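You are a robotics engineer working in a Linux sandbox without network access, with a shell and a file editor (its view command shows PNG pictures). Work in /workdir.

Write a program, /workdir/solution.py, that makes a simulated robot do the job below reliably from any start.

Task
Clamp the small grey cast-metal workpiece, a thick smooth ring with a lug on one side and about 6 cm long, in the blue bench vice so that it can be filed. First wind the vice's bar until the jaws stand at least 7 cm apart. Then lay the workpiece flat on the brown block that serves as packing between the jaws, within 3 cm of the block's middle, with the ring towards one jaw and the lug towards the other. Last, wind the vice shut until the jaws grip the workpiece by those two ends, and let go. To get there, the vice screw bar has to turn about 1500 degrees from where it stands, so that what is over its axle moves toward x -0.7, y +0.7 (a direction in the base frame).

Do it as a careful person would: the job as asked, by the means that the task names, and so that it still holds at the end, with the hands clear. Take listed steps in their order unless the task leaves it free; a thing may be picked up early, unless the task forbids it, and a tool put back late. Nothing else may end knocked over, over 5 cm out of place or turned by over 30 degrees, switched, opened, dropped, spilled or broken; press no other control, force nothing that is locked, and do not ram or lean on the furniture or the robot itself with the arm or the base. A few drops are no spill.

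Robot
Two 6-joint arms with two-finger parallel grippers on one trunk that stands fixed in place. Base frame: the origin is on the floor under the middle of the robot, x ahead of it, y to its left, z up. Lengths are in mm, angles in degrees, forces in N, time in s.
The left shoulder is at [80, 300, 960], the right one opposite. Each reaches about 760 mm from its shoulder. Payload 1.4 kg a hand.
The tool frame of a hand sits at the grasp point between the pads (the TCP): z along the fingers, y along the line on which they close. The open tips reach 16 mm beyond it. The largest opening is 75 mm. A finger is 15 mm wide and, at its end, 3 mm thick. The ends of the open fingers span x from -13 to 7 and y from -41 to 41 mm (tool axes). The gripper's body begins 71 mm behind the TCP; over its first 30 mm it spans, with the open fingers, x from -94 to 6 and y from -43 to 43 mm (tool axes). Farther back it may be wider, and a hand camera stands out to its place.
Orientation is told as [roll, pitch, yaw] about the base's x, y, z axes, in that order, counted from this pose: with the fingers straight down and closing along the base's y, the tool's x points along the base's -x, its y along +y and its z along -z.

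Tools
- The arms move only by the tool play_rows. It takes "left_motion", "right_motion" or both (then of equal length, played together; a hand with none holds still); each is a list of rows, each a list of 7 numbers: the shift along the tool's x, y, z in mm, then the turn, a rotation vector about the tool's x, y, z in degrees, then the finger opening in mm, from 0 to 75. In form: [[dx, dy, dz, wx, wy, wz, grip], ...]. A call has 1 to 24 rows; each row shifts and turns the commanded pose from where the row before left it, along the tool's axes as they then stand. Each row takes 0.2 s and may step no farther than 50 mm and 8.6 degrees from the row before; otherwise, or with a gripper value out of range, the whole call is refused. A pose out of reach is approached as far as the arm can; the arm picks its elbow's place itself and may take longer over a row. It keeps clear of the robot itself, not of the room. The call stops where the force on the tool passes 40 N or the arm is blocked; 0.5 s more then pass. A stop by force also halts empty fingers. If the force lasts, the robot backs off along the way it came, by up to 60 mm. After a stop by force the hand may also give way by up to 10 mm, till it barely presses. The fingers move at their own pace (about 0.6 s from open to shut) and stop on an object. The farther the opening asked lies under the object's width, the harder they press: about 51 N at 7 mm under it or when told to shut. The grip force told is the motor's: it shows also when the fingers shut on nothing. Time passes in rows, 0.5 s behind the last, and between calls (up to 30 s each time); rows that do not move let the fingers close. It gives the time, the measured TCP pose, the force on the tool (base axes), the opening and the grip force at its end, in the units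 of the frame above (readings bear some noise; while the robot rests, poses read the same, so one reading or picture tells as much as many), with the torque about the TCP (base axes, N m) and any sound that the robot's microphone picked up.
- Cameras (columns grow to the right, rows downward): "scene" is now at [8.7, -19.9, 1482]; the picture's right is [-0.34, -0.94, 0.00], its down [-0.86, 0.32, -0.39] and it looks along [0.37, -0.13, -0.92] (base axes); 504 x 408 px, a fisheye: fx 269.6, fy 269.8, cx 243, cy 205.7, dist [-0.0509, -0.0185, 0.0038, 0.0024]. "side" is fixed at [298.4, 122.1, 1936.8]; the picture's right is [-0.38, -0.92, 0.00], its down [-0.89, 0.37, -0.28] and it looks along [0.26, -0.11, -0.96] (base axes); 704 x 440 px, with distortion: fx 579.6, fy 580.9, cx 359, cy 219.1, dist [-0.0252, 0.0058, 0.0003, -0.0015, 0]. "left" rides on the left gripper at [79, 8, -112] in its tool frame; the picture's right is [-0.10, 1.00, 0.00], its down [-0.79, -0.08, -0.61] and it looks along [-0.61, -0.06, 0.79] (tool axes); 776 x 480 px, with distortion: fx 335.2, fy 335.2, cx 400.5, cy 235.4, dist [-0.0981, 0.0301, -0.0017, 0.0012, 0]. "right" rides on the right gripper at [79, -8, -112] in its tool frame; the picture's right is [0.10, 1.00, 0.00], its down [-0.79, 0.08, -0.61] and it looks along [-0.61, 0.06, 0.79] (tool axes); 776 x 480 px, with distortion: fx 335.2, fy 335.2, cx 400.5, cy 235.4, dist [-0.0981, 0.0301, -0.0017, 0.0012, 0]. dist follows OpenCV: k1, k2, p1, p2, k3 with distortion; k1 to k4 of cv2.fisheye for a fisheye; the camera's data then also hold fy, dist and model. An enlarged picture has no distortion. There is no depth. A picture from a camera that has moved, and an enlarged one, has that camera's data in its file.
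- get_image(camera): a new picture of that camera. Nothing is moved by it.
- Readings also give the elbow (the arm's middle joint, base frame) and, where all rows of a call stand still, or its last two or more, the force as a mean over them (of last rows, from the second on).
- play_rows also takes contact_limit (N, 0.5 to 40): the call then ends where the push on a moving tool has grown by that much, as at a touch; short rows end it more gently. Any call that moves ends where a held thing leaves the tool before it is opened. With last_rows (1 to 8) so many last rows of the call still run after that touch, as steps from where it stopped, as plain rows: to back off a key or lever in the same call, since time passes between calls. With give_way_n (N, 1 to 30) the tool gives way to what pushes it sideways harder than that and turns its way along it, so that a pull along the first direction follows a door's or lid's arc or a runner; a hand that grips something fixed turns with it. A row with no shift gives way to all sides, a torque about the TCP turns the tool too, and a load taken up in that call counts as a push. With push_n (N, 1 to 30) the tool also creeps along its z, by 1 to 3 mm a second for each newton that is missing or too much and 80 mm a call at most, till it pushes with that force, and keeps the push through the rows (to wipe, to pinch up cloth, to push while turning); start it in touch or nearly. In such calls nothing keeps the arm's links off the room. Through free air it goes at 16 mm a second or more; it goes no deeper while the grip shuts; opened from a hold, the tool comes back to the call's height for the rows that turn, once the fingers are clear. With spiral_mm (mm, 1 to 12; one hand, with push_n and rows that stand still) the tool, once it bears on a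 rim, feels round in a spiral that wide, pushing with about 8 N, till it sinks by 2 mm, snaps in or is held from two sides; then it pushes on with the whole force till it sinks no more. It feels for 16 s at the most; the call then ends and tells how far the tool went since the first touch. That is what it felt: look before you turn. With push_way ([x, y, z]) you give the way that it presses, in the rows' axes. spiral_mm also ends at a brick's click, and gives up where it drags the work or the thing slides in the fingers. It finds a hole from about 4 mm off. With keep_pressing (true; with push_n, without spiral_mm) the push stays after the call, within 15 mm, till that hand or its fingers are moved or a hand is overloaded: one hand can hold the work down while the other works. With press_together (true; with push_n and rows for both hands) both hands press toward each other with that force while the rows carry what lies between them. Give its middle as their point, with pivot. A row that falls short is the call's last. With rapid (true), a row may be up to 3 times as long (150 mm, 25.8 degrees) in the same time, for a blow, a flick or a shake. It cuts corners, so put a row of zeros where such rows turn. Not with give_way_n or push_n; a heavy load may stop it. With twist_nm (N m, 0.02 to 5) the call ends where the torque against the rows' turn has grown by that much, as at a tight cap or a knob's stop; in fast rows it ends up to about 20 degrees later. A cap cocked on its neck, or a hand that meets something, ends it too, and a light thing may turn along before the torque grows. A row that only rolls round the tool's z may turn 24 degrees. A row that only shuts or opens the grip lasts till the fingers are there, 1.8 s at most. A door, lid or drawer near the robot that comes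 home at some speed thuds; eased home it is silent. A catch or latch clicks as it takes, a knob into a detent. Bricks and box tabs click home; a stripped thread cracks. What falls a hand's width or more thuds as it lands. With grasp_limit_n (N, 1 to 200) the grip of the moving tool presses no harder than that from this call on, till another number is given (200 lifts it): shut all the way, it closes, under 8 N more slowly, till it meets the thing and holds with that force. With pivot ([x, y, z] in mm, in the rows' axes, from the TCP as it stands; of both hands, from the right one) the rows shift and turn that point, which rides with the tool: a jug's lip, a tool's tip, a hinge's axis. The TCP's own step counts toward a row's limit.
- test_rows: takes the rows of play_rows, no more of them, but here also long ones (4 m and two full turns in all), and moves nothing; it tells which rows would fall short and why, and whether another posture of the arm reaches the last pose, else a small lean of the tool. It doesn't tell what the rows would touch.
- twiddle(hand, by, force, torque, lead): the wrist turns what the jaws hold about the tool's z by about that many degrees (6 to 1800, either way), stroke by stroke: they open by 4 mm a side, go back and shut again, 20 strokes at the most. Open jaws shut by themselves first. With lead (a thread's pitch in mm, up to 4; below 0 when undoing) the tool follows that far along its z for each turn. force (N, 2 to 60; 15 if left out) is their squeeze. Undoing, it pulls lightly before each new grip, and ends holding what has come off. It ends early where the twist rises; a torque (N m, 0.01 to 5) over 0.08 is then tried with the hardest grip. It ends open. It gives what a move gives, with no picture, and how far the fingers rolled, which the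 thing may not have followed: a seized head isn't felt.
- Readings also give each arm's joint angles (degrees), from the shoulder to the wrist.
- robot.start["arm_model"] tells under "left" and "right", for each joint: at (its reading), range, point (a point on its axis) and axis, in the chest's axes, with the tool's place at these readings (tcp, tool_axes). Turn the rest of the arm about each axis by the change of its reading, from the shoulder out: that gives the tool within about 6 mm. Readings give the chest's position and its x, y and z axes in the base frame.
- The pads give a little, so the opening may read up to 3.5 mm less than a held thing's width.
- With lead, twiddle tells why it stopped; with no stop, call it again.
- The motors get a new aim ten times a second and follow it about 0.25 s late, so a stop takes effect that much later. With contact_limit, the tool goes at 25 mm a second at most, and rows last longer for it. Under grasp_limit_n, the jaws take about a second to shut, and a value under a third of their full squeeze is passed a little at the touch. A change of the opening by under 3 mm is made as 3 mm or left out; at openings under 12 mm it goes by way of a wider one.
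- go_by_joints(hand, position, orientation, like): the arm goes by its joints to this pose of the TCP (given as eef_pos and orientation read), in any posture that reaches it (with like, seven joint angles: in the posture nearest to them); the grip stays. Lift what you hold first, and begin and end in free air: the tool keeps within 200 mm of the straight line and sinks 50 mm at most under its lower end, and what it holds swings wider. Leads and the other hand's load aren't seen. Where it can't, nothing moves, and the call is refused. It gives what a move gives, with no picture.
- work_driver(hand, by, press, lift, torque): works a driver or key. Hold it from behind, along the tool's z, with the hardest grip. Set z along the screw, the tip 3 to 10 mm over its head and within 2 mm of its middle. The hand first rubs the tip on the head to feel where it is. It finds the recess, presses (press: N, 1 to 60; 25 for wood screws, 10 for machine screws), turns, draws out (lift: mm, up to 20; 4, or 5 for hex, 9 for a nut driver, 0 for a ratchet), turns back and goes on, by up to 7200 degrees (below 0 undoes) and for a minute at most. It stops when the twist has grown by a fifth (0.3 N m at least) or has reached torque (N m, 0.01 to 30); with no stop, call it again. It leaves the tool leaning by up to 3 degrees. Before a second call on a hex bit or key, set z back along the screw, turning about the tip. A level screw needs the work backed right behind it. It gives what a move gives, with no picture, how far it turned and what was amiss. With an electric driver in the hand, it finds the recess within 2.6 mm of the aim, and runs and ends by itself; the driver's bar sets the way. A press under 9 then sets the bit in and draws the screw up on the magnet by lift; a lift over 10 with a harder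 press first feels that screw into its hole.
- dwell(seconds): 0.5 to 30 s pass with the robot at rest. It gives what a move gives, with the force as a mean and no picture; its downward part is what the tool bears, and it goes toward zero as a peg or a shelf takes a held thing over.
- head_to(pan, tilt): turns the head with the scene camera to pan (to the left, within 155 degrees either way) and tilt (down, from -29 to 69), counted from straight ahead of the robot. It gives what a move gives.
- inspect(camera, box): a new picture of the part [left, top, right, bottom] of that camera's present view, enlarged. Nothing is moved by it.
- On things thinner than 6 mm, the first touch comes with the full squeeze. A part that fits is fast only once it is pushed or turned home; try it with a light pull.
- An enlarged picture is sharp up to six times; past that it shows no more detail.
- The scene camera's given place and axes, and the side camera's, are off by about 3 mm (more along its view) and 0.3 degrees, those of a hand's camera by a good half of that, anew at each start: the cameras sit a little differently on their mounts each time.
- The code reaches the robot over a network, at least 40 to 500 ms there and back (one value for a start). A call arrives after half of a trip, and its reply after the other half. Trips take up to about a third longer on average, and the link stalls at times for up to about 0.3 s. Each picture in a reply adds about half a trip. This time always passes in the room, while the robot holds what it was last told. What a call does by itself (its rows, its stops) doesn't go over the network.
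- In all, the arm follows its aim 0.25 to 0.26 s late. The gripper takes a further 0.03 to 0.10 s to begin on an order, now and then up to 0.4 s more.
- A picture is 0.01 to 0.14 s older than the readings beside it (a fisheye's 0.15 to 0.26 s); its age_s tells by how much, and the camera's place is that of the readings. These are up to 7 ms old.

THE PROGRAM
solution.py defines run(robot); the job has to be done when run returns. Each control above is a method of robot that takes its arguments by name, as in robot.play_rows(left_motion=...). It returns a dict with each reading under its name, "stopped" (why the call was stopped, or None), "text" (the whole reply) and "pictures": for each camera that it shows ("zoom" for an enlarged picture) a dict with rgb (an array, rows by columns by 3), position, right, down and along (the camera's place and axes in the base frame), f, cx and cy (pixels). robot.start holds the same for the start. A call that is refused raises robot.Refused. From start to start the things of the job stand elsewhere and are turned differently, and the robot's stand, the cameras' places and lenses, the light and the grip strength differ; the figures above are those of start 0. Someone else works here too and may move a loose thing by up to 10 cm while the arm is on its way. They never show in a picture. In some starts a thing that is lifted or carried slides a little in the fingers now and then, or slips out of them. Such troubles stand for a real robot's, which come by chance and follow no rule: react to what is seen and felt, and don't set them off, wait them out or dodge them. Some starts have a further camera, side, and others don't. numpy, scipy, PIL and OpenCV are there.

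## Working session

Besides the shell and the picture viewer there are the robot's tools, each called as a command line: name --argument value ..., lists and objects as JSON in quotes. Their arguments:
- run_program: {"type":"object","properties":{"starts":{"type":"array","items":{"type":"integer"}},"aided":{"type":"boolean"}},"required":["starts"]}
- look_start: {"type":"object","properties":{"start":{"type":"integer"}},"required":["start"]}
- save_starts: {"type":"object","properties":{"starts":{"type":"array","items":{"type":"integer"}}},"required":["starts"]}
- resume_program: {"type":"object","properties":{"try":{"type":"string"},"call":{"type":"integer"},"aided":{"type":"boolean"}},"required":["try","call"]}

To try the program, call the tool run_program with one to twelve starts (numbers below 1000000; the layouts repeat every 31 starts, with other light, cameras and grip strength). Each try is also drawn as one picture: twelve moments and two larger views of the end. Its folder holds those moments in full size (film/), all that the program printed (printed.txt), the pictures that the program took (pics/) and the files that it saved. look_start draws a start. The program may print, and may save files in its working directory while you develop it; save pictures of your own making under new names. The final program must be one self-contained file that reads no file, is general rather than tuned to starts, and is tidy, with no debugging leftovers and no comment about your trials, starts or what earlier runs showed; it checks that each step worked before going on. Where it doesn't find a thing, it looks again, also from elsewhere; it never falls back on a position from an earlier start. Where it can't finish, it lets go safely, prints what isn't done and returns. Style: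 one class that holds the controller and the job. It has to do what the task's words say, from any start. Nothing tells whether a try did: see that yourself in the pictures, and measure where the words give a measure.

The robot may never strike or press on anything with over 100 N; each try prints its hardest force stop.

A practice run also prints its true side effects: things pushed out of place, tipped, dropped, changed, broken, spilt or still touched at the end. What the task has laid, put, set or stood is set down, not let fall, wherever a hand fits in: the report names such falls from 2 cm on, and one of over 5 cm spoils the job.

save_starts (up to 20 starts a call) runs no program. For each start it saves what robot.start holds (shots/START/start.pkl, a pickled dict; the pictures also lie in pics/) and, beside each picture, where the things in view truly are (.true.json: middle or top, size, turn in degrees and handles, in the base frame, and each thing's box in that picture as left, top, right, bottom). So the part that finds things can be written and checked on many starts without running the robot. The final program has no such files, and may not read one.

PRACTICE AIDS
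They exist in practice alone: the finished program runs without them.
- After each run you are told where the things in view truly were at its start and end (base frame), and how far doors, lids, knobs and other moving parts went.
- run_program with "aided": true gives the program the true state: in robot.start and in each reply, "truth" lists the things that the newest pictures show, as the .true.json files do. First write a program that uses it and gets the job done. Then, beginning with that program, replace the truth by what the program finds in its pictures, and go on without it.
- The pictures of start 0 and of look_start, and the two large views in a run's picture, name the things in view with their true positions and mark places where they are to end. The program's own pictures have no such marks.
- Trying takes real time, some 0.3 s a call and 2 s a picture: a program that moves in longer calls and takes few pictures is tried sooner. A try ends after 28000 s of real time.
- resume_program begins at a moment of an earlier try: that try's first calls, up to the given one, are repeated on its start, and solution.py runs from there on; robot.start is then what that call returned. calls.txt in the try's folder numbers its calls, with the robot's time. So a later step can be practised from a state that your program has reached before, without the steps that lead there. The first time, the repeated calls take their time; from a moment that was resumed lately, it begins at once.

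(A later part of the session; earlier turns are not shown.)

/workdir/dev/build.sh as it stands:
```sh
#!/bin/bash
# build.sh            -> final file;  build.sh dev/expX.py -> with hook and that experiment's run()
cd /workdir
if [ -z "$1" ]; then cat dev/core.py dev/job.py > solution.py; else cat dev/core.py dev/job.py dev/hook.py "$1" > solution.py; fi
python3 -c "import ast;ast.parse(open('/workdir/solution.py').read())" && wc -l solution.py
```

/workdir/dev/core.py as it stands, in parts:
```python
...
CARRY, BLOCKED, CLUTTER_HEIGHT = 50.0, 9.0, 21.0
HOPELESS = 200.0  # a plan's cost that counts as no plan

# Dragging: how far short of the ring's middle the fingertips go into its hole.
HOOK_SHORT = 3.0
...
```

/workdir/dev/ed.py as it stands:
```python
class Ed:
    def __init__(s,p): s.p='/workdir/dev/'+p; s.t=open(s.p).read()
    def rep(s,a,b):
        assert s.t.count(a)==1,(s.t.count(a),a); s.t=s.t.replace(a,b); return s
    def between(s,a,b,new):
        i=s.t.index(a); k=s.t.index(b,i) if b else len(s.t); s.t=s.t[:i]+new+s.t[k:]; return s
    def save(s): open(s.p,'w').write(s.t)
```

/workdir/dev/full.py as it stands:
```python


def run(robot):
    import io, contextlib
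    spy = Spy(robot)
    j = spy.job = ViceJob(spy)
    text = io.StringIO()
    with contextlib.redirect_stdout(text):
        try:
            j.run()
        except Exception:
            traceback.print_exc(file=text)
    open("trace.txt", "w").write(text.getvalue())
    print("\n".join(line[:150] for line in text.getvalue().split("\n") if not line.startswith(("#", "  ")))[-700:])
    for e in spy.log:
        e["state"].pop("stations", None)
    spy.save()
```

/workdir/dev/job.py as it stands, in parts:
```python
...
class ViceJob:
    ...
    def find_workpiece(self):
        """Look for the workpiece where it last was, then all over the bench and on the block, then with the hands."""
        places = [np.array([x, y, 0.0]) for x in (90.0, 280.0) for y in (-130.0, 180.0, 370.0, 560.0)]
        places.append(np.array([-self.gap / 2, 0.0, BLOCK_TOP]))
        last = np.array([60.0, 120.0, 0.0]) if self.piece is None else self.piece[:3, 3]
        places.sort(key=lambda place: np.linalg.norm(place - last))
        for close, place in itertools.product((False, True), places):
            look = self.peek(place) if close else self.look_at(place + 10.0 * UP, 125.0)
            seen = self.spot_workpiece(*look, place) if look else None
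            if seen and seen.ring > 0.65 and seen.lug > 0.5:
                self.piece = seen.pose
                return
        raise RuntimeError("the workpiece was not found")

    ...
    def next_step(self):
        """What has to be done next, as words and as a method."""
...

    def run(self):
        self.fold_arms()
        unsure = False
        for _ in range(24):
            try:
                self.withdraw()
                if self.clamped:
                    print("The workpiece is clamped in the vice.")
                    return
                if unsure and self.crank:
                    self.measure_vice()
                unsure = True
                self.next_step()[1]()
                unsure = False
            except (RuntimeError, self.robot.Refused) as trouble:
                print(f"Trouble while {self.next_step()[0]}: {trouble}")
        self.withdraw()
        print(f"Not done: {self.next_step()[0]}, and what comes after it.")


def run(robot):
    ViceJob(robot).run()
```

```bash
cd /workdir/dev && export OMP_NUM_THREADS=1 && python3 - <<'E'
from ed import Ed
e=Ed('job.py').rep("seen.lug > 0.5:","seen.lug > 0.33:")
e.between("    def run(self):\n","def run(robot):",'''    def attempt(self, words, step):
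        try:
            step()
        except (RuntimeError, self.robot.Refused) as trouble:
            print(f"Trouble while {words}: {trouble}")
            return False
        return True

    def run(self):
        self.attempt("folding the arms", self.fold_arms)
        for _ in range(MOST_STEPS):
            went_well = self.attempt(*self.next_step())
            at_rest = any(self.attempt("drawing the hands back", self.withdraw) for _ in range(4))
            if self.clamped or not at_rest:
                break
            if self.crank and not went_well:
                self.attempt("looking at the vice", self.measure_vice)
        if not self.clamped:
            print(f"Not done: {self.next_step()[0]}, and what comes after it.")
        else:
            print("The workpiece is clamped in the vice." if at_rest else "Not done: taking the hands away.")


''').save()
Ed('core.py').rep('''HOPELESS = 200.0  # a plan's cost that counts as no plan
''','''HOPELESS = 200.0  # a plan's cost that counts as no plan
MOST_STEPS = 24
''').save()
E
tail -45 job.py; ./build.sh dev/full.py
```

```text
            self.held[hand] = None
            if np.abs(self.target(hand) - self.home[hand]).max() > 10.0:
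                if self.clearance(hand, self.joints(hand), self.opening[hand], self.fixtures()) < 12.0:
                    self.slide(hand, shift(drawn_back(self.tool(hand))) @ self.tool(hand), 9.0)
                self.park(hand)

    def next_step(self):
        """What has to be done next, as words and as a method."""
        if self.crank is None:
            return "finding the vice", self.get_ready
        if self.laid:
            return "winding the vice shut", self.shut_vice
        if self.gap < WIDE - 3.0:
            return "winding the vice open", self.open_vice
        return "laying the workpiece on the block", self.move_workpiece

    def get_ready(self):
        self.find_vice()
        self.crank = self.plan_crank()

    def attempt(self, words, step):
        try:
            step()
        except (RuntimeError, self.robot.Refused) as trouble:
            print(f"Trouble while {words}: {trouble}")
            return False
        return True

    def run(self):
        self.attempt("folding the arms", self.fold_arms)
        for _ in range(MOST_STEPS):
            went_well = self.attempt(*self.next_step())
            at_rest = any(self.attempt("drawing the hands back", self.withdraw) for _ in range(4))
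            if self.clamped or not at_rest:
                break
            if self.crank and not went_well:
                self.attempt("looking at the vice", self.measure_vice)
        if not self.clamped:
            print(f"Not done: {self.next_step()[0]}, and what comes after it.")
        else:
            print("The workpiece is clamped in the vice." if at_rest else "Not done: taking the hands away.")


def run(robot):
    ViceJob(robot).run()
1614 solution.py
```

run_program --starts '[14,15,16,17,18,19,20,22,24,25,26,27]' --aided true

```text
start 14: the program ran to its end; ended at 570 s after 286 calls; force stops 1, the hardest at 40 N; side effects: none; picture: runs/019_start14/film.png
truly, at the start (base frame, mm): vice screw bar middle [425.0, -70.0, 914.0], turned to 3000.0 degrees (shut 0.0, open 200.0); cast alloy bracket middle [682.0, 100.0, 877.0], turned -56.0 degrees; sanding block middle [522.0, -70.0, 945.0], turned -90.0 degrees; front wheel axle middle [580.0, 259.0, 878.0], turned 0.0 degrees; axle nut middle [580.0, 167.0, 878.0], turned 0.0 degrees; greasy drive sprocket middle [640.0, 260.0, 873.0], turned -90.0 degrees; vice jaw middle [500.0, -70.0, 938.0], slid to 50.0 (shut 0.0, open 80.0); kitchen scale tare button middle [794.0, 215.0, 887.0], slid to -0.0 (shut 0.0, open 2.0); red sorting tray middle [770.0, -470.0, 978.0], turned -90.0 degrees
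truly, at the end (base frame, mm): vice screw bar middle [416.0, -70.0, 914.0], turned to 3531.0 degrees (shut 0.0, open 200.0); cast alloy bracket middle [519.0, -71.0, 969.0], turned 0.0 degrees; sanding block middle [513.0, -70.0, 945.0], turned -90.0 degrees; vice jaw middle [491.0, -70.0, 938.0], slid to 58.9 (shut 0.0, open 80.0); front wheel axle middle [580.0, 259.0, 878.0], turned 0.0 degrees; axle nut middle [580.0, 167.0, 878.0], turned 0.0 degrees
truly, parts that move: vice screw bar turns from 0 (shut) to 200 (open) degrees: 3000 at the start, 3000 to 4484.3 on the way, 3531 at the end; vice jaw slides from 0 (shut) to 80 (open) mm: 50 at the start, 50 to 74.7 on the way, 58.9 at the end; kitchen scale tare button slides from 0 (shut) to 2 (open) mm: -0 at the start, -0 to -0 on the way, -0 at the end; bench grinder switch turns from -7 (shut) to 7 (open) degrees: -7 at the start, -7 to -7 on the way, -7 at the end; bench grinder wheels turns from 0 (shut) to 180 (open) degrees: 0 at the start, 0 to 0 on the way, 0 at the end
Trouble while winding the vice shut: stopped in row 5 (left hand): the force on the tool passed its limit at 40 N (the readings are from after the sto
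The workpiece is clamped in the vice.

start 15: the program ran to its end; ended at 212 s after 117 calls; force stops 0; side effects: none; picture: runs/019_start15/film.png
truly, at the start (base frame, mm): vice screw bar middle [421.0, 180.0, 914.0], turned to 3000.0 degrees (shut 0.0, open 200.0); cast alloy bracket middle [536.0, 477.0, 877.0], turned 97.0 degrees; sanding block middle [489.0, 249.0, 945.0], turned -45.0 degrees; axle nut middle [363.0, 457.0, 878.0], turned 45.0 degrees; vice jaw middle [473.0, 233.0, 938.0], slid to 50.0 (shut 0.0, open 80.0); front wheel axle middle [298.0, 523.0, 878.0], turned 45.0 degrees; greasy drive sprocket middle [339.0, 566.0, 873.0], turned -45.0 degrees; kitchen scale tare button middle [480.0, 643.0, 887.0], slid to -0.0 (shut 0.0, open 2.0)
truly, at the end (base frame, mm): vice screw bar middle [414.0, 174.0, 914.0], turned to 3533.0 degrees (shut 0.0, open 200.0); cast alloy bracket middle [489.0, 244.0, 969.0], turned 45.0 degrees; sanding block middle [483.0, 242.0, 945.0], turned -45.0 degrees; front wheel axle middle [298.0, 523.0, 878.0], turned 45.0 degrees; axle nut middle [363.0, 457.0, 878.0], turned 45.0 degrees; greasy drive sprocket middle [339.0, 566.0, 873.0], turned -45.0 degrees; kitchen scale tare button middle [480.0, 643.0, 887.0], slid to -0.0 (shut 0.0, open 2.0); vice jaw middle [467.0, 227.0, 938.0], slid to 58.9 (shut 0.0, open 80.0)
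truly, parts that move: vice screw bar turns from 0 (shut) to 200 (open) degrees: 3000 at the start, 3000 to 4495 on the way, 3533 at the end; vice jaw slides from 0 (shut) to 80 (open) mm: 50 at the start, 50 to 74.9 on the way, 58.9 at the end; kitchen scale tare button slides from 0 (shut) to 2 (open) mm: -0 at the start, -0 to -0 on the way, -0 at the end; bench grinder switch turns from -7 (shut) to 7 (open) degrees: -7 at the start, -7 to -7 on the way, -7 at the end; bench grinder wheels turns from 0 (shut) to 180 (open) degrees: 0 at the start, 0 to 0 on the way, 0 at the end
The workpiece is clamped in the vice.

start 16: the program ran to its end; ended at 742 s after 381 calls; force stops 0; side effects: none; picture: runs/019_start16/film.png
truly, at the start (base frame, mm): vice screw bar middle [475.0, -170.0, 914.0], turned to 3000.0 degrees (shut 0.0, open 200.0); cast alloy bracket middle [715.0, 73.0, 877.0], turned -89.0 degrees; sanding block middle [572.0, -170.0, 945.0], turned -90.0 degrees; vice jaw middle [550.0, -170.0, 938.0], slid to 50.0 (shut 0.0, open 80.0); front wheel axle middle [630.0, 159.0, 878.0], turned 0.0 degrees; greasy drive sprocket middle [690.0, 160.0, 873.0], turned -90.0 degrees; axle nut middle [630.0, 67.0, 878.0], turned 0.0 degrees
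truly, at the end (base frame, mm): vice screw bar middle [450.0, -170.0, 914.0], turned to 4492.2 degrees (shut 0.0, open 200.0); cast alloy bracket middle [718.0, 75.0, 877.0], turned -82.0 degrees; sanding block middle [547.0, -170.0, 945.0], turned -90.0 degrees; vice jaw middle [525.0, -170.0, 938.0], slid to 74.9 (shut 0.0, open 80.0)
truly, parts that move: vice screw bar turns from 0 (shut) to 200 (open) degrees: 3000 at the start, 3000 to 4492.2 on the way, 4492.2 at the end; vice jaw slides from 0 (shut) to 80 (open) mm: 50 at the start, 50 to 74.9 on the way, 74.9 at the end; kitchen scale tare button slides from 0 (shut) to 2 (open) mm: -0 at the start, -0 to -0 on the way, -0 at the end; bench grinder switch turns from -7 (shut) to 7 (open) degrees: -7 at the start, -7 to -7 on the way, -7 at the end
Not done: laying the workpiece on the block, and what comes after it.

start 17: the program ran to its end; ended at 317 s after 168 calls; force stops 0; side effects: none; picture: runs/019_start17/film.png
truly, at the start (base frame, mm): vice screw bar middle [633.0, -103.0, 914.0], turned to 3000.0 degrees (shut 0.0, open 200.0); cast alloy bracket middle [755.0, 211.0, 877.0], turned -7.0 degrees; sanding block middle [701.0, -34.0, 945.0], turned -45.0 degrees; front wheel axle middle [510.0, 240.0, 878.0], turned 45.0 degrees; greasy drive sprocket middle [552.0, 283.0, 873.0], turned -45.0 degrees; axle nut middle [575.0, 175.0, 878.0], turned 45.0 degrees; kitchen scale tare button middle [692.0, 360.0, 887.0], slid to -0.0 (shut 0.0, open 2.0); kitchen scale middle [714.0, 460.0, 877.0], turned -45.0 degrees; round engine cover middle [536.0, 627.0, 877.0], turned -25.0 degrees; vice jaw middle [686.0, -50.0, 938.0], slid to 50.0 (shut 0.0, open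 80.0)
truly, at the end (base frame, mm): vice screw bar middle [626.0, -109.0, 914.0], turned to 3563.6 degrees (shut 0.0, open 200.0); cast alloy bracket middle [700.0, -38.0, 969.0], turned 38.0 degrees; sanding block middle [695.0, -41.0, 945.0], turned -45.0 degrees; front wheel axle middle [510.0, 240.0, 878.0], turned 45.0 degrees; greasy drive sprocket middle [552.0, 283.0, 873.0], turned -45.0 degrees; axle nut middle [575.0, 175.0, 878.0], turned 45.0 degrees; round engine cover middle [536.0, 627.0, 877.0], turned -25.0 degrees
truly, parts that move: vice screw bar turns from 0 (shut) to 200 (open) degrees: 3000 at the start, 3000 to 4674.7 on the way, 3563.6 at the end; kitchen scale tare button slides from 0 (shut) to 2 (open) mm: -0 at the start, -0 to -0 on the way, -0 at the end; vice jaw slides from 0 (shut) to 80 (open) mm: 50 at the start, 50 to 77.9 on the way, 59.4 at the end; bench grinder switch turns from -7 (shut) to 7 (open) degrees: -7 at the start, -7 to -7 on the way, -7 at the end; bench grinder wheels turns from 0 (shut) to 180 (open) degrees: 0 at the start, 0 to 0 on the way, 0 at the end
The workpiece is clamped in the vice.

start 18: the program ran to its end; ended at 245 s after 135 calls; force stops 0; side effects: none; picture: runs/019_start18/film.png
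truly, at the start (base frame, mm): vice screw bar middle [525.0, -70.0, 914.0], turned to 3000.0 degrees (shut 0.0, open 200.0); cast alloy bracket middle [751.0, 131.0, 877.0], turned -178.0 degrees; sanding block middle [622.0, -70.0, 945.0], turned -90.0 degrees; front wheel axle middle [680.0, 259.0, 878.0], turned 0.0 degrees; vice jaw middle [600.0, -70.0, 938.0], slid to 50.0 (shut 0.0, open 80.0); axle nut middle [680.0, 167.0, 878.0], turned 0.0 degrees; greasy drive sprocket middle [740.0, 260.0, 873.0], turned -90.0 degrees
truly, at the end (base frame, mm): vice screw bar middle [516.0, -70.0, 914.0], turned to 3532.0 degrees (shut 0.0, open 200.0); cast alloy bracket middle [618.0, -69.0, 969.0], turned -180.0 degrees; sanding block middle [616.0, -71.0, 945.0], turned -90.0 degrees; vice jaw middle [591.0, -70.0, 938.0], slid to 58.9 (shut 0.0, open 80.0)
truly, parts that move: vice screw bar turns from 0 (shut) to 200 (open) degrees: 3000 at the start, 3000 to 4481.9 on the way, 3532 at the end; vice jaw slides from 0 (shut) to 80 (open) mm: 50 at the start, 50 to 74.7 on the way, 58.9 at the end; kitchen scale tare button slides from 0 (shut) to 2 (open) mm: -0 at the start, -0 to -0 on the way, -0 at the end; bench grinder switch turns from -7 (shut) to 7 (open) degrees: -7 at the start, -7 to -7 on the way, -7 at the end
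The workpiece is clamped in the vice.

start 19: the program ran to its end; ended at 205 s after 119 calls; force stops 0; side effects: none; picture: runs/019_start19/film.png
truly, at the start (base frame, mm): vice screw bar middle [421.0, 180.0, 914.0], turned to 3000.0 degrees (shut 0.0, open 200.0); cast alloy bracket middle [527.0, 523.0, 877.0], turned 26.0 degrees; sanding block middle [489.0, 249.0, 945.0], turned -45.0 degrees; axle nut middle [363.0, 457.0, 878.0], turned 45.0 degrees; vice jaw middle [473.0, 233.0, 938.0], slid to 50.0 (shut 0.0, open 80.0); front wheel axle middle [298.0, 523.0, 878.0], turned 45.0 degrees; greasy drive sprocket middle [339.0, 566.0, 873.0], turned -45.0 degrees; kitchen scale tare button middle [480.0, 643.0, 887.0], slid to -0.0 (shut 0.0, open 2.0)
truly, at the end (base frame, mm): vice screw bar middle [414.0, 174.0, 914.0], turned to 3532.8 degrees (shut 0.0, open 200.0); cast alloy bracket middle [486.0, 247.0, 969.0], turned 45.0 degrees; sanding block middle [483.0, 242.0, 945.0], turned -45.0 degrees; front wheel axle middle [298.0, 523.0, 878.0], turned 45.0 degrees; axle nut middle [363.0, 457.0, 878.0], turned 45.0 degrees; greasy drive sprocket middle [339.0, 566.0, 873.0], turned -45.0 degrees; kitchen scale tare button middle [480.0, 643.0, 887.0], slid to -0.0 (shut 0.0, open 2.0); vice jaw middle [467.0, 227.0, 938.0], slid to 58.9 (shut 0.0, open 80.0)
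truly, parts that move: vice screw bar turns from 0 (shut) to 200 (open) degrees: 3000 at the start, 3000 to 4496.1 on the way, 3532.8 at the end; vice jaw slides from 0 (shut) to 80 (open) mm: 50 at the start, 50 to 74.9 on the way, 58.9 at the end; kitchen scale tare button slides from 0 (shut) to 2 (open) mm: -0 at the start, -0 to -0 on the way, -0 at the end; bench grinder switch turns from -7 (shut) to 7 (open) degrees: -7 at the start, -7 to -7 on the way, -7 at the end; bench grinder wheels turns from 0 (shut) to 180 (open) degrees: 0 at the start, 0 to 0 on the way, 0 at the end
The workpiece is clamped in the vice.

start 20: the program ran to its end; ended at 670 s after 383 calls; force stops 18, the hardest at 40 N; side effects: none; picture: runs/019_start20/film.png
truly, at the start (base frame, mm): vice screw bar middle [475.0, -170.0, 914.0], turned to 3000.0 degrees (shut 0.0, open 200.0); cast alloy bracket middle [634.0, -49.0, 877.0], turned 65.0 degrees; sanding block middle [572.0, -170.0, 945.0], turned -90.0 degrees; vice jaw middle [550.0, -170.0, 938.0], slid to 50.0 (shut 0.0, open 80.0); front wheel axle middle [630.0, 159.0, 878.0], turned 0.0 degrees; greasy drive sprocket middle [690.0, 160.0, 873.0], turned -90.0 degrees; axle nut middle [630.0, 67.0, 878.0], turned 0.0 degrees
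truly, at the end (base frame, mm): vice screw bar middle [466.0, -170.0, 914.0], turned to 3531.0 degrees (shut 0.0, open 200.0); cast alloy bracket middle [569.0, -188.0, 969.0], turned 0.0 degrees; sanding block middle [563.0, -170.0, 945.0], turned -90.0 degrees; vice jaw middle [541.0, -170.0, 938.0], slid to 58.9 (shut 0.0, open 80.0); front wheel axle middle [630.0, 159.0, 878.0], turned 0.0 degrees
truly, parts that move: vice screw bar turns from 0 (shut) to 200 (open) degrees: 3000 at the start, 3000 to 4487.3 on the way, 3531 at the end; vice jaw slides from 0 (shut) to 80 (open) mm: 50 at the start, 50 to 74.8 on the way, 58.9 at the end; kitchen scale tare button slides from 0 (shut) to 2 (open) mm: -0 at the start, -0 to -0 on the way, -0 at the end; bench grinder switch turns from -7 (shut) to 7 (open) degrees: -7 at the start, -7 to -7 on the way, -7 at the end
 (the readings are from after the sto
Trouble while winding the vice shut: stopped in row 5 (left hand): the force on the tool passed its limit at 40 N (the readings are from after the sto
Trouble while winding the vice shut: stopped in row 6 (left hand): the force on the tool passed its limit at 40 N (the readings are from after the sto
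Trouble while winding the vice shut: stopped in row 5 (left hand): the force on the tool passed its limit at 40 N (the readings are from after the sto
Trouble while winding the vice shut: stopped in row 5 (left hand): the force on the tool passed its limit at 40 N (the readings are from after the sto
Not done: winding the vice shut, and what comes after it.

start 22: the program ran to its end; ended at 219 s after 129 calls; force stops 0; side effects: none; picture: runs/019_start22/film.png
truly, at the start (base frame, mm): vice screw bar middle [425.0, -120.0, 914.0], turned to 3000.0 degrees (shut 0.0, open 200.0); cast alloy bracket middle [626.0, 15.0, 877.0], turned -39.0 degrees; sanding block middle [522.0, -120.0, 945.0], turned -90.0 degrees; front wheel axle middle [580.0, 209.0, 878.0], turned 0.0 degrees; vice jaw middle [500.0, -120.0, 938.0], slid to 50.0 (shut 0.0, open 80.0); axle nut middle [580.0, 117.0, 878.0], turned 0.0 degrees; greasy drive sprocket middle [640.0, 210.0, 873.0], turned -90.0 degrees; kitchen scale tare button middle [794.0, 165.0, 887.0], slid to -0.0 (shut 0.0, open 2.0); red sorting tray middle [770.0, -520.0, 978.0], turned -90.0 degrees
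truly, at the end (base frame, mm): vice screw bar middle [416.0, -120.0, 914.0], turned to 3531.0 degrees (shut 0.0, open 200.0); cast alloy bracket middle [519.0, -109.0, 969.0], turned 0.0 degrees; sanding block middle [513.0, -120.0, 945.0], turned -90.0 degrees; vice jaw middle [491.0, -120.0, 938.0], slid to 58.9 (shut 0.0, open 80.0); front wheel axle middle [580.0, 209.0, 878.0], turned 0.0 degrees; axle nut middle [580.0, 117.0, 878.0], turned 0.0 degrees
truly, parts that move: vice screw bar turns from 0 (shut) to 200 (open) degrees: 3000 at the start, 3000 to 4483.8 on the way, 3531 at the end; vice jaw slides from 0 (shut) to 80 (open) mm: 50 at the start, 50 to 74.7 on the way, 58.9 at the end; kitchen scale tare button slides from 0 (shut) to 2 (open) mm: -0 at the start, -0 to -0 on the way, -0 at the end; bench grinder switch turns from -7 (shut) to 7 (open) degrees: -7 at the start, -7 to -7 on the way, -7 at the end
The workpiece is clamped in the vice.

start 24: the program ran to its end; ended at 230 s after 139 calls; force stops 0; side effects: none; picture: runs/019_start24/film.png
truly, at the start (base frame, mm): vice screw bar middle [633.0, -103.0, 914.0], turned to 3000.0 degrees (shut 0.0, open 200.0); cast alloy bracket middle [702.0, 147.0, 877.0], turned 68.0 degrees; sanding block middle [701.0, -34.0, 945.0], turned -45.0 degrees; front wheel axle middle [510.0, 240.0, 878.0], turned 45.0 degrees; greasy drive sprocket middle [552.0, 283.0, 873.0], turned -45.0 degrees; axle nut middle [575.0, 175.0, 878.0], turned 45.0 degrees; vice jaw middle [686.0, -50.0, 938.0], slid to 50.0 (shut 0.0, open 80.0); kitchen scale tare button middle [692.0, 360.0, 887.0], slid to -0.0 (shut 0.0, open 2.0); round engine cover middle [536.0, 627.0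, 877.0], turned -25.0 degrees; kitchen scale middle [714.0, 460.0, 877.0], turned -45.0 degrees
truly, at the end (base frame, mm): vice screw bar middle [626.0, -109.0, 914.0], turned to 3532.2 degrees (shut 0.0, open 200.0); cast alloy bracket middle [687.0, -25.0, 969.0], turned 45.0 degrees; sanding block middle [695.0, -41.0, 945.0], turned -45.0 degrees; front wheel axle middle [510.0, 240.0, 878.0], turned 45.0 degrees; greasy drive sprocket middle [552.0, 283.0, 873.0], turned -45.0 degrees; axle nut middle [575.0, 175.0, 878.0], turned 45.0 degrees
truly, parts that move: vice screw bar turns from 0 (shut) to 200 (open) degrees: 3000 at the start, 3000 to 4488.6 on the way, 3532.2 at the end; vice jaw slides from 0 (shut) to 80 (open) mm: 50 at the start, 50 to 74.8 on the way, 58.9 at the end; kitchen scale tare button slides from 0 (shut) to 2 (open) mm: -0 at the start, -0 to -0 on the way, -0 at the end; bench grinder switch turns from -7 (shut) to 7 (open) degrees: -7 at the start, -7 to -7 on the way, -7 at the end; bench grinder wheels turns from 0 (shut) to 180 (open) degrees: 0 at the start, 0 to 0 on the way, 0 at the end
The workpiece is clamped in the vice.

start 25: the program ran to its end; ended at 214 s after 140 calls; force stops 0; side effects: none; picture: runs/019_start25/film.png
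truly, at the start (base frame, mm): vice screw bar middle [475.0, -70.0, 914.0], turned to 3000.0 degrees (shut 0.0, open 200.0); cast alloy bracket middle [749.0, 144.0, 877.0], turned 156.0 degrees; sanding block middle [572.0, -70.0, 945.0], turned -90.0 degrees; front wheel axle middle [630.0, 259.0, 878.0], turned 0.0 degrees; axle nut middle [630.0, 167.0, 878.0], turned 0.0 degrees; vice jaw middle [550.0, -70.0, 938.0], slid to 50.0 (shut 0.0, open 80.0); greasy drive sprocket middle [690.0, 260.0, 873.0], turned -90.0 degrees
truly, at the end (base frame, mm): vice screw bar middle [466.0, -70.0, 914.0], turned to 3532.3 degrees (shut 0.0, open 200.0); cast alloy bracket middle [568.0, -54.0, 969.0], turned -180.0 degrees; sanding block middle [564.0, -70.0, 945.0], turned -89.0 degrees; vice jaw middle [541.0, -70.0, 938.0], slid to 58.9 (shut 0.0, open 80.0); front wheel axle middle [630.0, 259.0, 878.0], turned 0.0 degrees; axle nut middle [630.0, 167.0, 878.0], turned 0.0 degrees
truly, parts that move: vice screw bar turns from 0 (shut) to 200 (open) degrees: 3000 at the start, 3000 to 4488.1 on the way, 3532.3 at the end; vice jaw slides from 0 (shut) to 80 (open) mm: 50 at the start, 50 to 74.8 on the way, 58.9 at the end; kitchen scale tare button slides from 0 (shut) to 2 (open) mm: -0 at the start, -0 to -0 on the way, -0 at the end; bench grinder switch turns from -7 (shut) to 7 (open) degrees: -7 at the start, -7 to -7 on the way, -7 at the end; bench grinder wheels turns from 0 (shut) to 180 (open) degrees: 0 at the start, 0 to 0 on the way, 0 at the end
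The workpiece is clamped in the vice.

start 26: the program ran to its end; ended at 246 s after 138 calls; force stops 0; side effects: none; picture: runs/019_start26/film.png
truly, at the start (base frame, mm): vice screw bar middle [475.0, -120.0, 914.0], turned to 3000.0 degrees (shut 0.0, open 200.0); cast alloy bracket middle [720.0, 126.0, 877.0], turned 160.0 degrees; sanding block middle [572.0, -120.0, 945.0], turned -90.0 degrees; vice jaw middle [550.0, -120.0, 938.0], slid to 50.0 (shut 0.0, open 80.0); front wheel axle middle [630.0, 209.0, 878.0], turned 0.0 degrees; axle nut middle [630.0, 117.0, 878.0], turned 0.0 degrees; greasy drive sprocket middle [690.0, 210.0, 873.0], turned -90.0 degrees
truly, at the end (base frame, mm): vice screw bar middle [466.0, -120.0, 914.0], turned to 3536.3 degrees (shut 0.0, open 200.0); cast alloy bracket middle [568.0, -120.0, 969.0], turned 180.0 degrees; sanding block middle [563.0, -119.0, 945.0], turned -89.0 degrees; vice jaw middle [541.0, -120.0, 938.0], slid to 58.9 (shut 0.0, open 80.0); front wheel axle middle [630.0, 209.0, 878.0], turned 0.0 degrees; axle nut middle [630.0, 117.0, 878.0], turned 0.0 degrees
truly, parts that move: vice screw bar turns from 0 (shut) to 200 (open) degrees: 3000 at the start, 3000 to 4482.7 on the way, 3536.3 at the end; vice jaw slides from 0 (shut) to 80 (open) mm: 50 at the start, 50 to 74.7 on the way, 58.9 at the end; kitchen scale tare button slides from 0 (shut) to 2 (open) mm: -0 at the start, -0 to -0 on the way, -0 at the end; bench grinder switch turns from -7 (shut) to 7 (open) degrees: -7 at the start, -7 to -7 on the way, -7 at the end
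The workpiece is clamped in the vice.

start 27: the program ran to its end; ended at 238 s after 132 calls; force stops 0; side effects: none; picture: runs/019_start27/film.png
truly, at the start (base frame, mm): vice screw bar middle [525.0, -120.0, 914.0], turned to 3000.0 degrees (shut 0.0, open 200.0); cast alloy bracket middle [695.0, 25.0, 877.0], turned 37.0 degrees; sanding block middle [622.0, -120.0, 945.0], turned -90.0 degrees; vice jaw middle [600.0, -120.0, 938.0], slid to 50.0 (shut 0.0, open 80.0); front wheel axle middle [680.0, 209.0, 878.0], turned 0.0 degrees; axle nut middle [680.0, 117.0, 878.0], turned 0.0 degrees; greasy drive sprocket middle [740.0, 210.0, 873.0], turned -90.0 degrees
truly, at the end (base frame, mm): vice screw bar middle [516.0, -120.0, 914.0], turned to 3531.6 degrees (shut 0.0, open 200.0); cast alloy bracket middle [619.0, -122.0, 969.0], turned 0.0 degrees; sanding block middle [613.0, -120.0, 945.0], turned -90.0 degrees; vice jaw middle [591.0, -120.0, 938.0], slid to 58.9 (shut 0.0, open 80.0)
truly, parts that move: vice screw bar turns from 0 (shut) to 200 (open) degrees: 3000 at the start, 3000 to 4487 on the way, 3531.6 at the end; vice jaw slides from 0 (shut) to 80 (open) mm: 50 at the start, 50 to 74.8 on the way, 58.9 at the end; kitchen scale tare button slides from 0 (shut) to 2 (open) mm: -0 at the start, -0 to -0 on the way, -0 at the end; bench grinder switch turns from -7 (shut) to 7 (open) degrees: -7 at the start, -7 to -7 on the way, -7 at the end
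The workpiece is clamped in the vice.
```

```bash
cd /workdir/runs && echo ==16 && grep -v "push_bar\|sight_vice\|hand fit" 019_start16/trace.txt | cut -c1-230 | head -40; echo ==20; grep -v "push_bar\|sight_vice\|hand fit" 019_start20/trace.txt | cut -c1-200 | tail -n +14 | head -30
```

```text
==16
#10 t=14 find_vice: [ 603.8, -172.6, 865. , 0. , 0. , -0.1], 52.3, 30.0
#10 t=14 plan_crank: left, [ 9.3, -3.4, -1.7], [ 3.4, 9.4, -0. ]
#17 t=26 approach: [ 1. , -0.4, 1.1, -0.3, -0.1, -0.1], push, [-1. , 0.4, 0.6], true, [116.2, 233. , 0. , 91. , 18. , 0. ]
#41 t=74 measure_vice: 77.2, 82.5, [4492.2, 74.9]
#42 t=74 find_workpiece: [118.2, 233. , 0. , 92.3, 0. ], true, [116.3, 233. , 0. , 91. , 18. , 0. ]
#43 t=74 plan_move: inf, l [118.2 233. 0. ] az92 t10 l4, l [-48.6 0. 92. ] az0 t10 l4, 0.0
   track: ring 1.00 lug 0.65 [-0.9 -4.5  1.7  0.1 -0.1 -0.5]
#46 t=85 sight_workpiece: [116.6, 229.8, 0.7, 91.7, 0. ], true, [116.3, 233. , 0. , 91. , 18. , 0. ], [-0.5, 0.5, 0.5, -5.3, -0.6, -1.1, -4.8, 1.8, -0.4]
#51 t=92 approach: [-0.1, -1. , 0.5, 0.2, 0.1, 0. ], push, [ 1.3, -0.2, -1.1], true, [116.3, 233. , 0. , 91. , 18. , 0. ]
#56 t=103 drag: left, 32, [-80.2, -67. , -0. ], [ 38. , 166. , 0. , 92.3, 0. ], true, [117.8, 232. , 0. , 94. , 18. , 0. ]
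#58 t=106 find_workpiece: [120. , 232.7, 0. , 95.5, 0. ], true, [117.8, 232. , 0. , 94. , 18. , 0. ]
#59 t=106 plan_move: inf, l [120. 232.7 0. ] az95 t10 l4, l [-48.6 0. 92. ] az0 t10 l4, 0.0
   track: ring 0.96 lug 0.62 [-0.4 -4.3  0.7  0.  -0.1 -0.1]
#62 t=117 sight_workpiece: [119.3, 229.2, 0.4, 95.3, 0. ], true, [117.8, 232. , 0. , 94. , 18. , 0. ], [-0.5, 0.6, 0.5, -5.5, -0.5, -1. , -4.9, 2. , -0.7]
#68 t=125 approach: [ -2.2, -1.2, -10.7, 0.6, 0.8, -0.5], push, [-0.8, -0. , 1. ], true, [117.8, 232. , 0. , 94. , 18. , 0. ]
#73 t=135 drag: left, 30, [-82. , -66.7, -0. ], [ 38. , 166. , 0. , 95.5, 0. ], true, [119., 234., 0., 95., 18., 0.]
#75 t=138 find_workpiece: [120.7, 234.3, 0. , 95.8, 0. ], true, [119., 234., 0., 95., 18., 0.]
#76 t=138 plan_move: inf, l [120.7 234.3 0. ] az96 t10 l4, l [-48.6 0. 92. ] az0 t10 l4, 0.0
   track: ring 0.94 lug 0.60 [-0.2 -4.   1.   0.  -0.1 -0.3]
#79 t=148 sight_workpiece: [120.2, 230.9, 0.6, 95.5, 0. ], true, [119., 234., 0., 95., 18., 0.], [-0.4, 0.6, 0.6, -5.7, -0.3, -0.9, -5.1, 2.1, -1. ]
#83 t=155 approach: [ -2.8, 2.3, -15.4, 0.7, 1.9, -0. ], push, [-1.5, 0.1, 2.2], true, [119., 234., 0., 95., 18., 0.]
#88 t=165 drag: left, 30, [-82.7, -68.3, -0. ], [ 38. , 166. , 0. , 95.8, 0. ], true, [119., 235., 0., 95., 18., 0.]
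#90 t=168 find_workpiece: [121.2, 235. , 0. , 96.3, 0. ], true, [119., 235., 0., 95., 18., 0.]
#91 t=168 plan_move: inf, l [121.2 235. 0. ] az96 t10 l4, l [-48.6 0. 92. ] az0 t10 l4, 0.0
   track: ring 1.00 lug 0.59 [-0.  -4.   0.4 -0.  -0.1 -0.2]
#94 t=178 sight_workpiece: [121. , 231.5, 0.2, 96.1, 0. ], true, [119., 235., 0., 95., 18., 0.], [-0.4, 0.7, 0.5, -5.8, -0.2, -0.9, -5.3, 2.3, -1.1]
#98 t=184 approach: [ -2.8, -0.8, -17.5, 0.3, 1.6, -0.5], push, [-2. , 0.1, 1.8], true, [119.2, 234.1, 0. , 96. , 18. , 0. ]
#103 t=195 drag: left, 30, [-83.2, -69. , -0. ], [ 38. , 166. , 0. , 96.3, 0. ], true, [120.2, 234.1, 0. , 96. , 18. , 0. ]
#105 t=198 find_workpiece: [121.8, 234.9, 0. , 97.7, 0. ], true, [120.2, 234.1, 0. , 96. , 18. , 0. ]
#106 t=198 plan_move: inf, l [121.8 234.9 0. ] az98 t10 l4, l [-48.6 0. 92. ] az0 t10 l4, 0.0
   track: ring 1.00 lug 0.60 [-0.4 -4.4  0.3 -0.  -0.1 -0.3]
#109 t=208 sight_workpiece: [121.3, 231. , 0.2, 97.5, 0. ], true, [120.2, 234.1, 0. , 96. , 18. , 0. ], [-0.4, 0.7, 0.6, -6. , -0.3, -0.8, -5.4, 2.2, -1.2]
#114 t=215 approach: [ -3. , -1.9, -16. , 0.4, 1.2, -0.6], push, [-2.5, 0.4, 2. ], true, [120.2, 234.1, 0. , 96. , 18. , 0. ]
#119 t=225 drag: left, 30, [-83.8, -68.9, -0. ], [ 38. , 166. , 0. , 97.7, 0. ], true, [120.2, 234.1, 0. , 96. , 18. , 0. ]
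#121 t=229 find_workpiece: [121.8, 234.9, 0. , 97.6, 0. ], true, [120.2, 234.1, 0. , 96. , 18. , 0. ]
#122 t=229 plan_move: inf, l [121.8 234.9 0. ] az98 t10 l4, l [-48.6 0. 92. ] az0 t10 l4, 0.0
   track: ring 1.00 lug 0.61 [ 0.1 -4.7  0.4 -0.  -0.1 -0.2]
#125 t=239 sight_workpiece: [121.7, 230.7, 0.3, 97.4, 0. ], true, [120.2, 234.1, 0. , 96. , 18. , 0. ], [-0.4, 0.7, 0.6, -6.1, -0.2, -0.8, -5.4, 2.4, -1.4]
#129 t=245 approach: [-1.3, -0. , -9.7, 0.4, 0.7, -0.2], push, [-2.9, 0.4, 0.7], true, [120.2, 234.1, 0. , 96. , 18. , 0. ]
#134 t=255 drag: left, 30, [-83.8, -68.9, -0. ], [ 38. , 166. , 0. , 97.6, 0. ], true, [120.2, 234.1, 0. , 96. , 18. , 0. ]
==20
#61 t=111 sight_workpiece: [ 32.6, 187.2, 0.8, -117. , 0. ], true, [ 32.8, 186.9, 0. , -117. , 18. , 0. ], [ 0.5, -0.6, -0. , -1.6, 0.8, 1.4, -7. , -0. , 0.7]
#65 t=117 approach: [ 0.5, 0.8, -1.5, -0.2, -0.1, -0.1], push, [ 0.7, 0.2, -0.9], true, [ 32.8, 186.9, 0. , -117. , 18. , 0. ]
#67 t=121 pick_up: 32.6, [ 32.9, 187.6, 33.4, -116.9, 2.4], true, [ 34.8, 187.3, 30. , -124. , 21. , 2. ]
#71 t=128 approach: [-0.9, -1. , 1.1, 0.2, -0.1, -0.3], push, [ 0.9, -0.8, -0.5], true, [-30.9, -16.4, 136. , 172. , 24. , 5. ]
#74 t=132 approach: [-0.2, 0.3, 0.3, -0.1, -0.1, -0. ], push, [ 0.5, -0.4, -0.7], true, [-27.9, -15.4, 99. , 172. , 18. , 1. ]
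#76 t=136 put_down: [-28.8, -13.7, 92. , 180. , 0. ], true, [-27.9, -17.2, 92. , 173. , 18. , 0. ]
#78 t=139 find_workpiece: [-26.8, -17.6, 92. , 173.4, 0. ], true, [-27.9, -17.2, 92. , 173. , 18. , 0. ]
#85 t=153 approach: [ 0.1, -0.3, 0.8, 0.1, 0. , -0.4], push, [-0.6, 0.5, -0.4], true, [-27.9, -17.2, 92. , 173. , 18. , 0. ]
#110 t=193 measure_vice: 61.5, 25.5, [3535.2, 58.9]
#117 t=202 approach: [-1. , -1.6, 1. , -0.4, 0.1, -0.2], push, [ 32.5, -12.4, 5.5], true, [-19.9, -17. , 92. , 180. , 18. , 0. ]
  #120 STOP stopped in row 3 (left hand): the force on the tool passed its limit at 40 N (the readings are from after the stop); the commanded pose is now the measured one
Trouble while winding the vice shut: stopped in row 3 (left hand): the force on the tool passed its limit at 40 N (the readings are from after the stop); the commanded pose is now the measured one
#123 t=215 measure_vice: 61.5, 24.0, [3534.4, 58.9]
#130 t=226 approach: [-0.2, -0. , -0.8, -0.2, -0.2, -0.3], push, [-4.6, 3.4, 0.6], true, [-19.9, -17. , 92. , 180. , 18. , 0. ]
  #136 STOP stopped in row 5 (left hand): the force on the tool passed its limit at 40 N (the readings are from after the stop); the commanded pose is now the measured one
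Trouble while winding the vice shut: stopped in row 5 (left hand): the force on the tool passed its limit at 40 N (the readings are from after the stop); the commanded pose is now the measured one
#139 t=243 measure_vice: 61.5, 21.0, [3531.4, 58.9]
#146 t=254 approach: [ 1. , 1.1, 0.9, -0.3, -0.1, 0.1], push, [-3. , 2.7, -0.6], true, [-19.9, -17. , 92. , 180. , 18. , 0. ]
  #151 STOP stopped in row 5 (left hand): the force on the tool passed its limit at 40 N (the readings are from after the stop); the commanded pose is now the measured one
Trouble while winding the vice shut: stopped in row 5 (left hand): the force on the tool passed its limit at 40 N (the readings are from after the stop); the commanded pose is now the measured one
#154 t=269 measure_vice: 61.5, 21.0, [3531.2, 58.9]
#161 t=280 approach: [ 0.5, -0.4, 1. , -0.4, -0. , 0. ], push, [-3.3, 3. , 0. ], true, [-19.9, -17. , 92. , 180. , 18. , 0. ]
  #166 STOP stopped in row 6 (left hand): the force on the tool passed its limit at 40 N (the readings are from after the stop); the commanded pose is now the measured one
Trouble while winding the vice shut: stopped in row 6 (left hand): the force on the tool passed its limit at 40 N (the readings are from after the stop); the commanded pose is now the measured one
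#169 t=295 measure_vice: 61.5, 21.0, [3531.2, 58.9]
#176 t=307 approach: [ 0.7, -0. , 0.1, -0.4, 0. , -0.3], push, [-4.3, 3.7, -0.1], true, [-19.9, -18. , 92. , 180. , 18. , 0. ]
  #181 STOP stopped in row 5 (left hand): the force on the tool passed its limit at 40 N (the readings are from after the stop); the commanded pose is now the measured one
Trouble while winding the vice shut: stopped in row 5 (left hand): the force on the tool passed its limit at 40 N (the readings are from after the stop); the commanded pose is now the measured one
#184 t=322 measure_vice: 61.4, 21.0, [3531.1, 58.9]
#191 t=334 approach: [1.6, 0.3, 1.2, 0. , 0. , 0.1], push, [-3.9, 3.3, 0.1], true, [-19.9, -18. , 92. , 180. , 18. , 0. ]
```

```bash
cd /workdir/runs && echo ==14 && grep "plan_move\|drag\|put_down\|find_work\|Trouble\|STOP\|measure" 019_start14/trace.txt | cut -c1-200 | head -50; echo ==17;  grep "plan_move\|drag\|put_down\|find_work\|Trouble\|STOP\|measure" 019_start17/trace.txt | cut -c1-200 | head -50
```

```text
==14
#44 t=85 measure_vice: 77.3, 73.5, [4484.3, 74.7]
#45 t=85 find_workpiece: [140.4, 160.8, 0. , 125.2, 0. ], true, [138.9, 161.7, 0. , 124. , 18. , 0. ]
#46 t=85 plan_move: 39.0, l [140.4 160.8 0. ] az-25 t50 l4, l [ 66. 162. 0.] az0 t50 l4, 150.0
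#65 t=123 put_down: [ 66.4, 162.3, 0. , 150. , 0. ], true, [ 66. , 160.2, 0. , 151. , 18. , 0. ]
#67 t=126 find_workpiece: [ 67.2, 159.1, 0. , 151.6, 0. ], true, [ 66. , 160.2, 0. , 151. , 18. , 0. ]
#68 t=126 plan_move: 20.0, l [ 67.2 159.1 0. ] az-38 t50 l4, l [-28.6 0. 92. ] az-10 t50 l4, 180.0
#83 t=161 put_down: [-29.1, -1.6, 92. , 179.9, 0. ], true, [-28.7, -0. , 92. , 180. , 18. , 0. ]
#85 t=164 find_workpiece: [-28.6, -0.9, 92. , 179.7, 0. ], true, [-28.7, -0. , 92. , 180. , 18. , 0. ]
#103 t=201 measure_vice: 77.3, 73.5, [4484.3, 74.7]
#120 t=235 measure_vice: 77.3, 73.5, [4484.3, 74.7]
#137 t=269 measure_vice: 77.3, 73.5, [4484.3, 74.7]
#154 t=306 measure_vice: 77.3, 73.5, [4484.3, 74.7]
#171 t=343 measure_vice: 77.3, 73.5, [4484.3, 74.7]
#188 t=374 measure_vice: 77.3, 73.5, [4484.3, 74.7]
#210 t=416 measure_vice: 77.2, 73.5, [4484.3, 74.7]
#225 t=445 measure_vice: 76.7, 43.5, [4453.9, 74.2]
  #234 STOP stopped in row 5 (left hand): the force on the tool passed its limit at 40 N (the readings are from after the stop); the commanded pose is now the measured one
Trouble while winding the vice shut: stopped in row 5 (left hand): the force on the tool passed its limit at 40 N (the readings are from after the stop); the commanded pose is now the measured one
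#237 t=474 measure_vice: 76.7, 43.5, [4453.9, 74.2]
#269 t=537 measure_vice: 61.4, 22.5, [3532.1, 58.9]
#286 t=570 measure_vice: 61.4, 21.0, [3531.0, 58.9]
==17
#46 t=87 measure_vice: 78.7, 84.0, [4674.7, 77.9]
#47 t=87 find_workpiece: [191.7, 126.7, -0. , 128.2, 0. ], true, [190. , 127.2, 0. , 128. , 18. , 0. ]
#48 t=87 plan_move: inf, l [191.7 126.7 -0. ] az128 t10 l4, l [-49.3 0. 92. ] az0 t10 l4, 0.0
#63 t=121 drag: left, 28, [-25.7, 179.3, 0. ], [166. , 306. , -0. , 128.2, 0. ], true, [161.3, 302.1, 0. , 130. , 18. , 0. ]
#65 t=124 find_workpiece: [162.9, 302. , 0. , 129.9, 0. ], true, [161.3, 302.1, 0. , 130. , 18. , 0. ]
#66 t=124 plan_move: 65.0, l [162.9 302. 0. ] az-80 t38 l4, l [ 42. 182. 0.] az-30 t38 l4, 180.0
#84 t=159 put_down: [ 42.3, 181.8, 0. , -179.8, 0. ], true, [ 42.5, 180.5, 0. , -179. , 18. , 0. ]
#86 t=162 find_workpiece: [ 44.8, 181.1, 0. , -179.8, 0. ], true, [ 42.5, 180.5, 0. , -179. , 18. , 0. ]
#87 t=162 plan_move: 45.0, r [ 44.8 181.1 0. ] az-10 t69 l4, r [-29.3 14. 92. ] az-10 t66 l14, 180.0
#105 t=199 put_down: [-29.6, 13.6, 92. , 180. , 0. ], true, [-39.6, -3.5, 92. , 172. , 18. , 0. ]
#107 t=202 find_workpiece: [-36.9, -3.4, 92. , 168.8, 0. ], true, [-39.6, -3.5, 92. , 172. , 18. , 0. ]
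#108 t=202 plan_move: inf, l [-36.9 -3.4 92. ] az169 t10 l4, l [-49.3 0. 92. ] az0 t10 l4, 0.0
#145 t=275 measure_vice: 59.8, 55.5, [3565.1, 59.4]
#168 t=316 measure_vice: 59.6, 54.0, [3563.6, 59.4]
```

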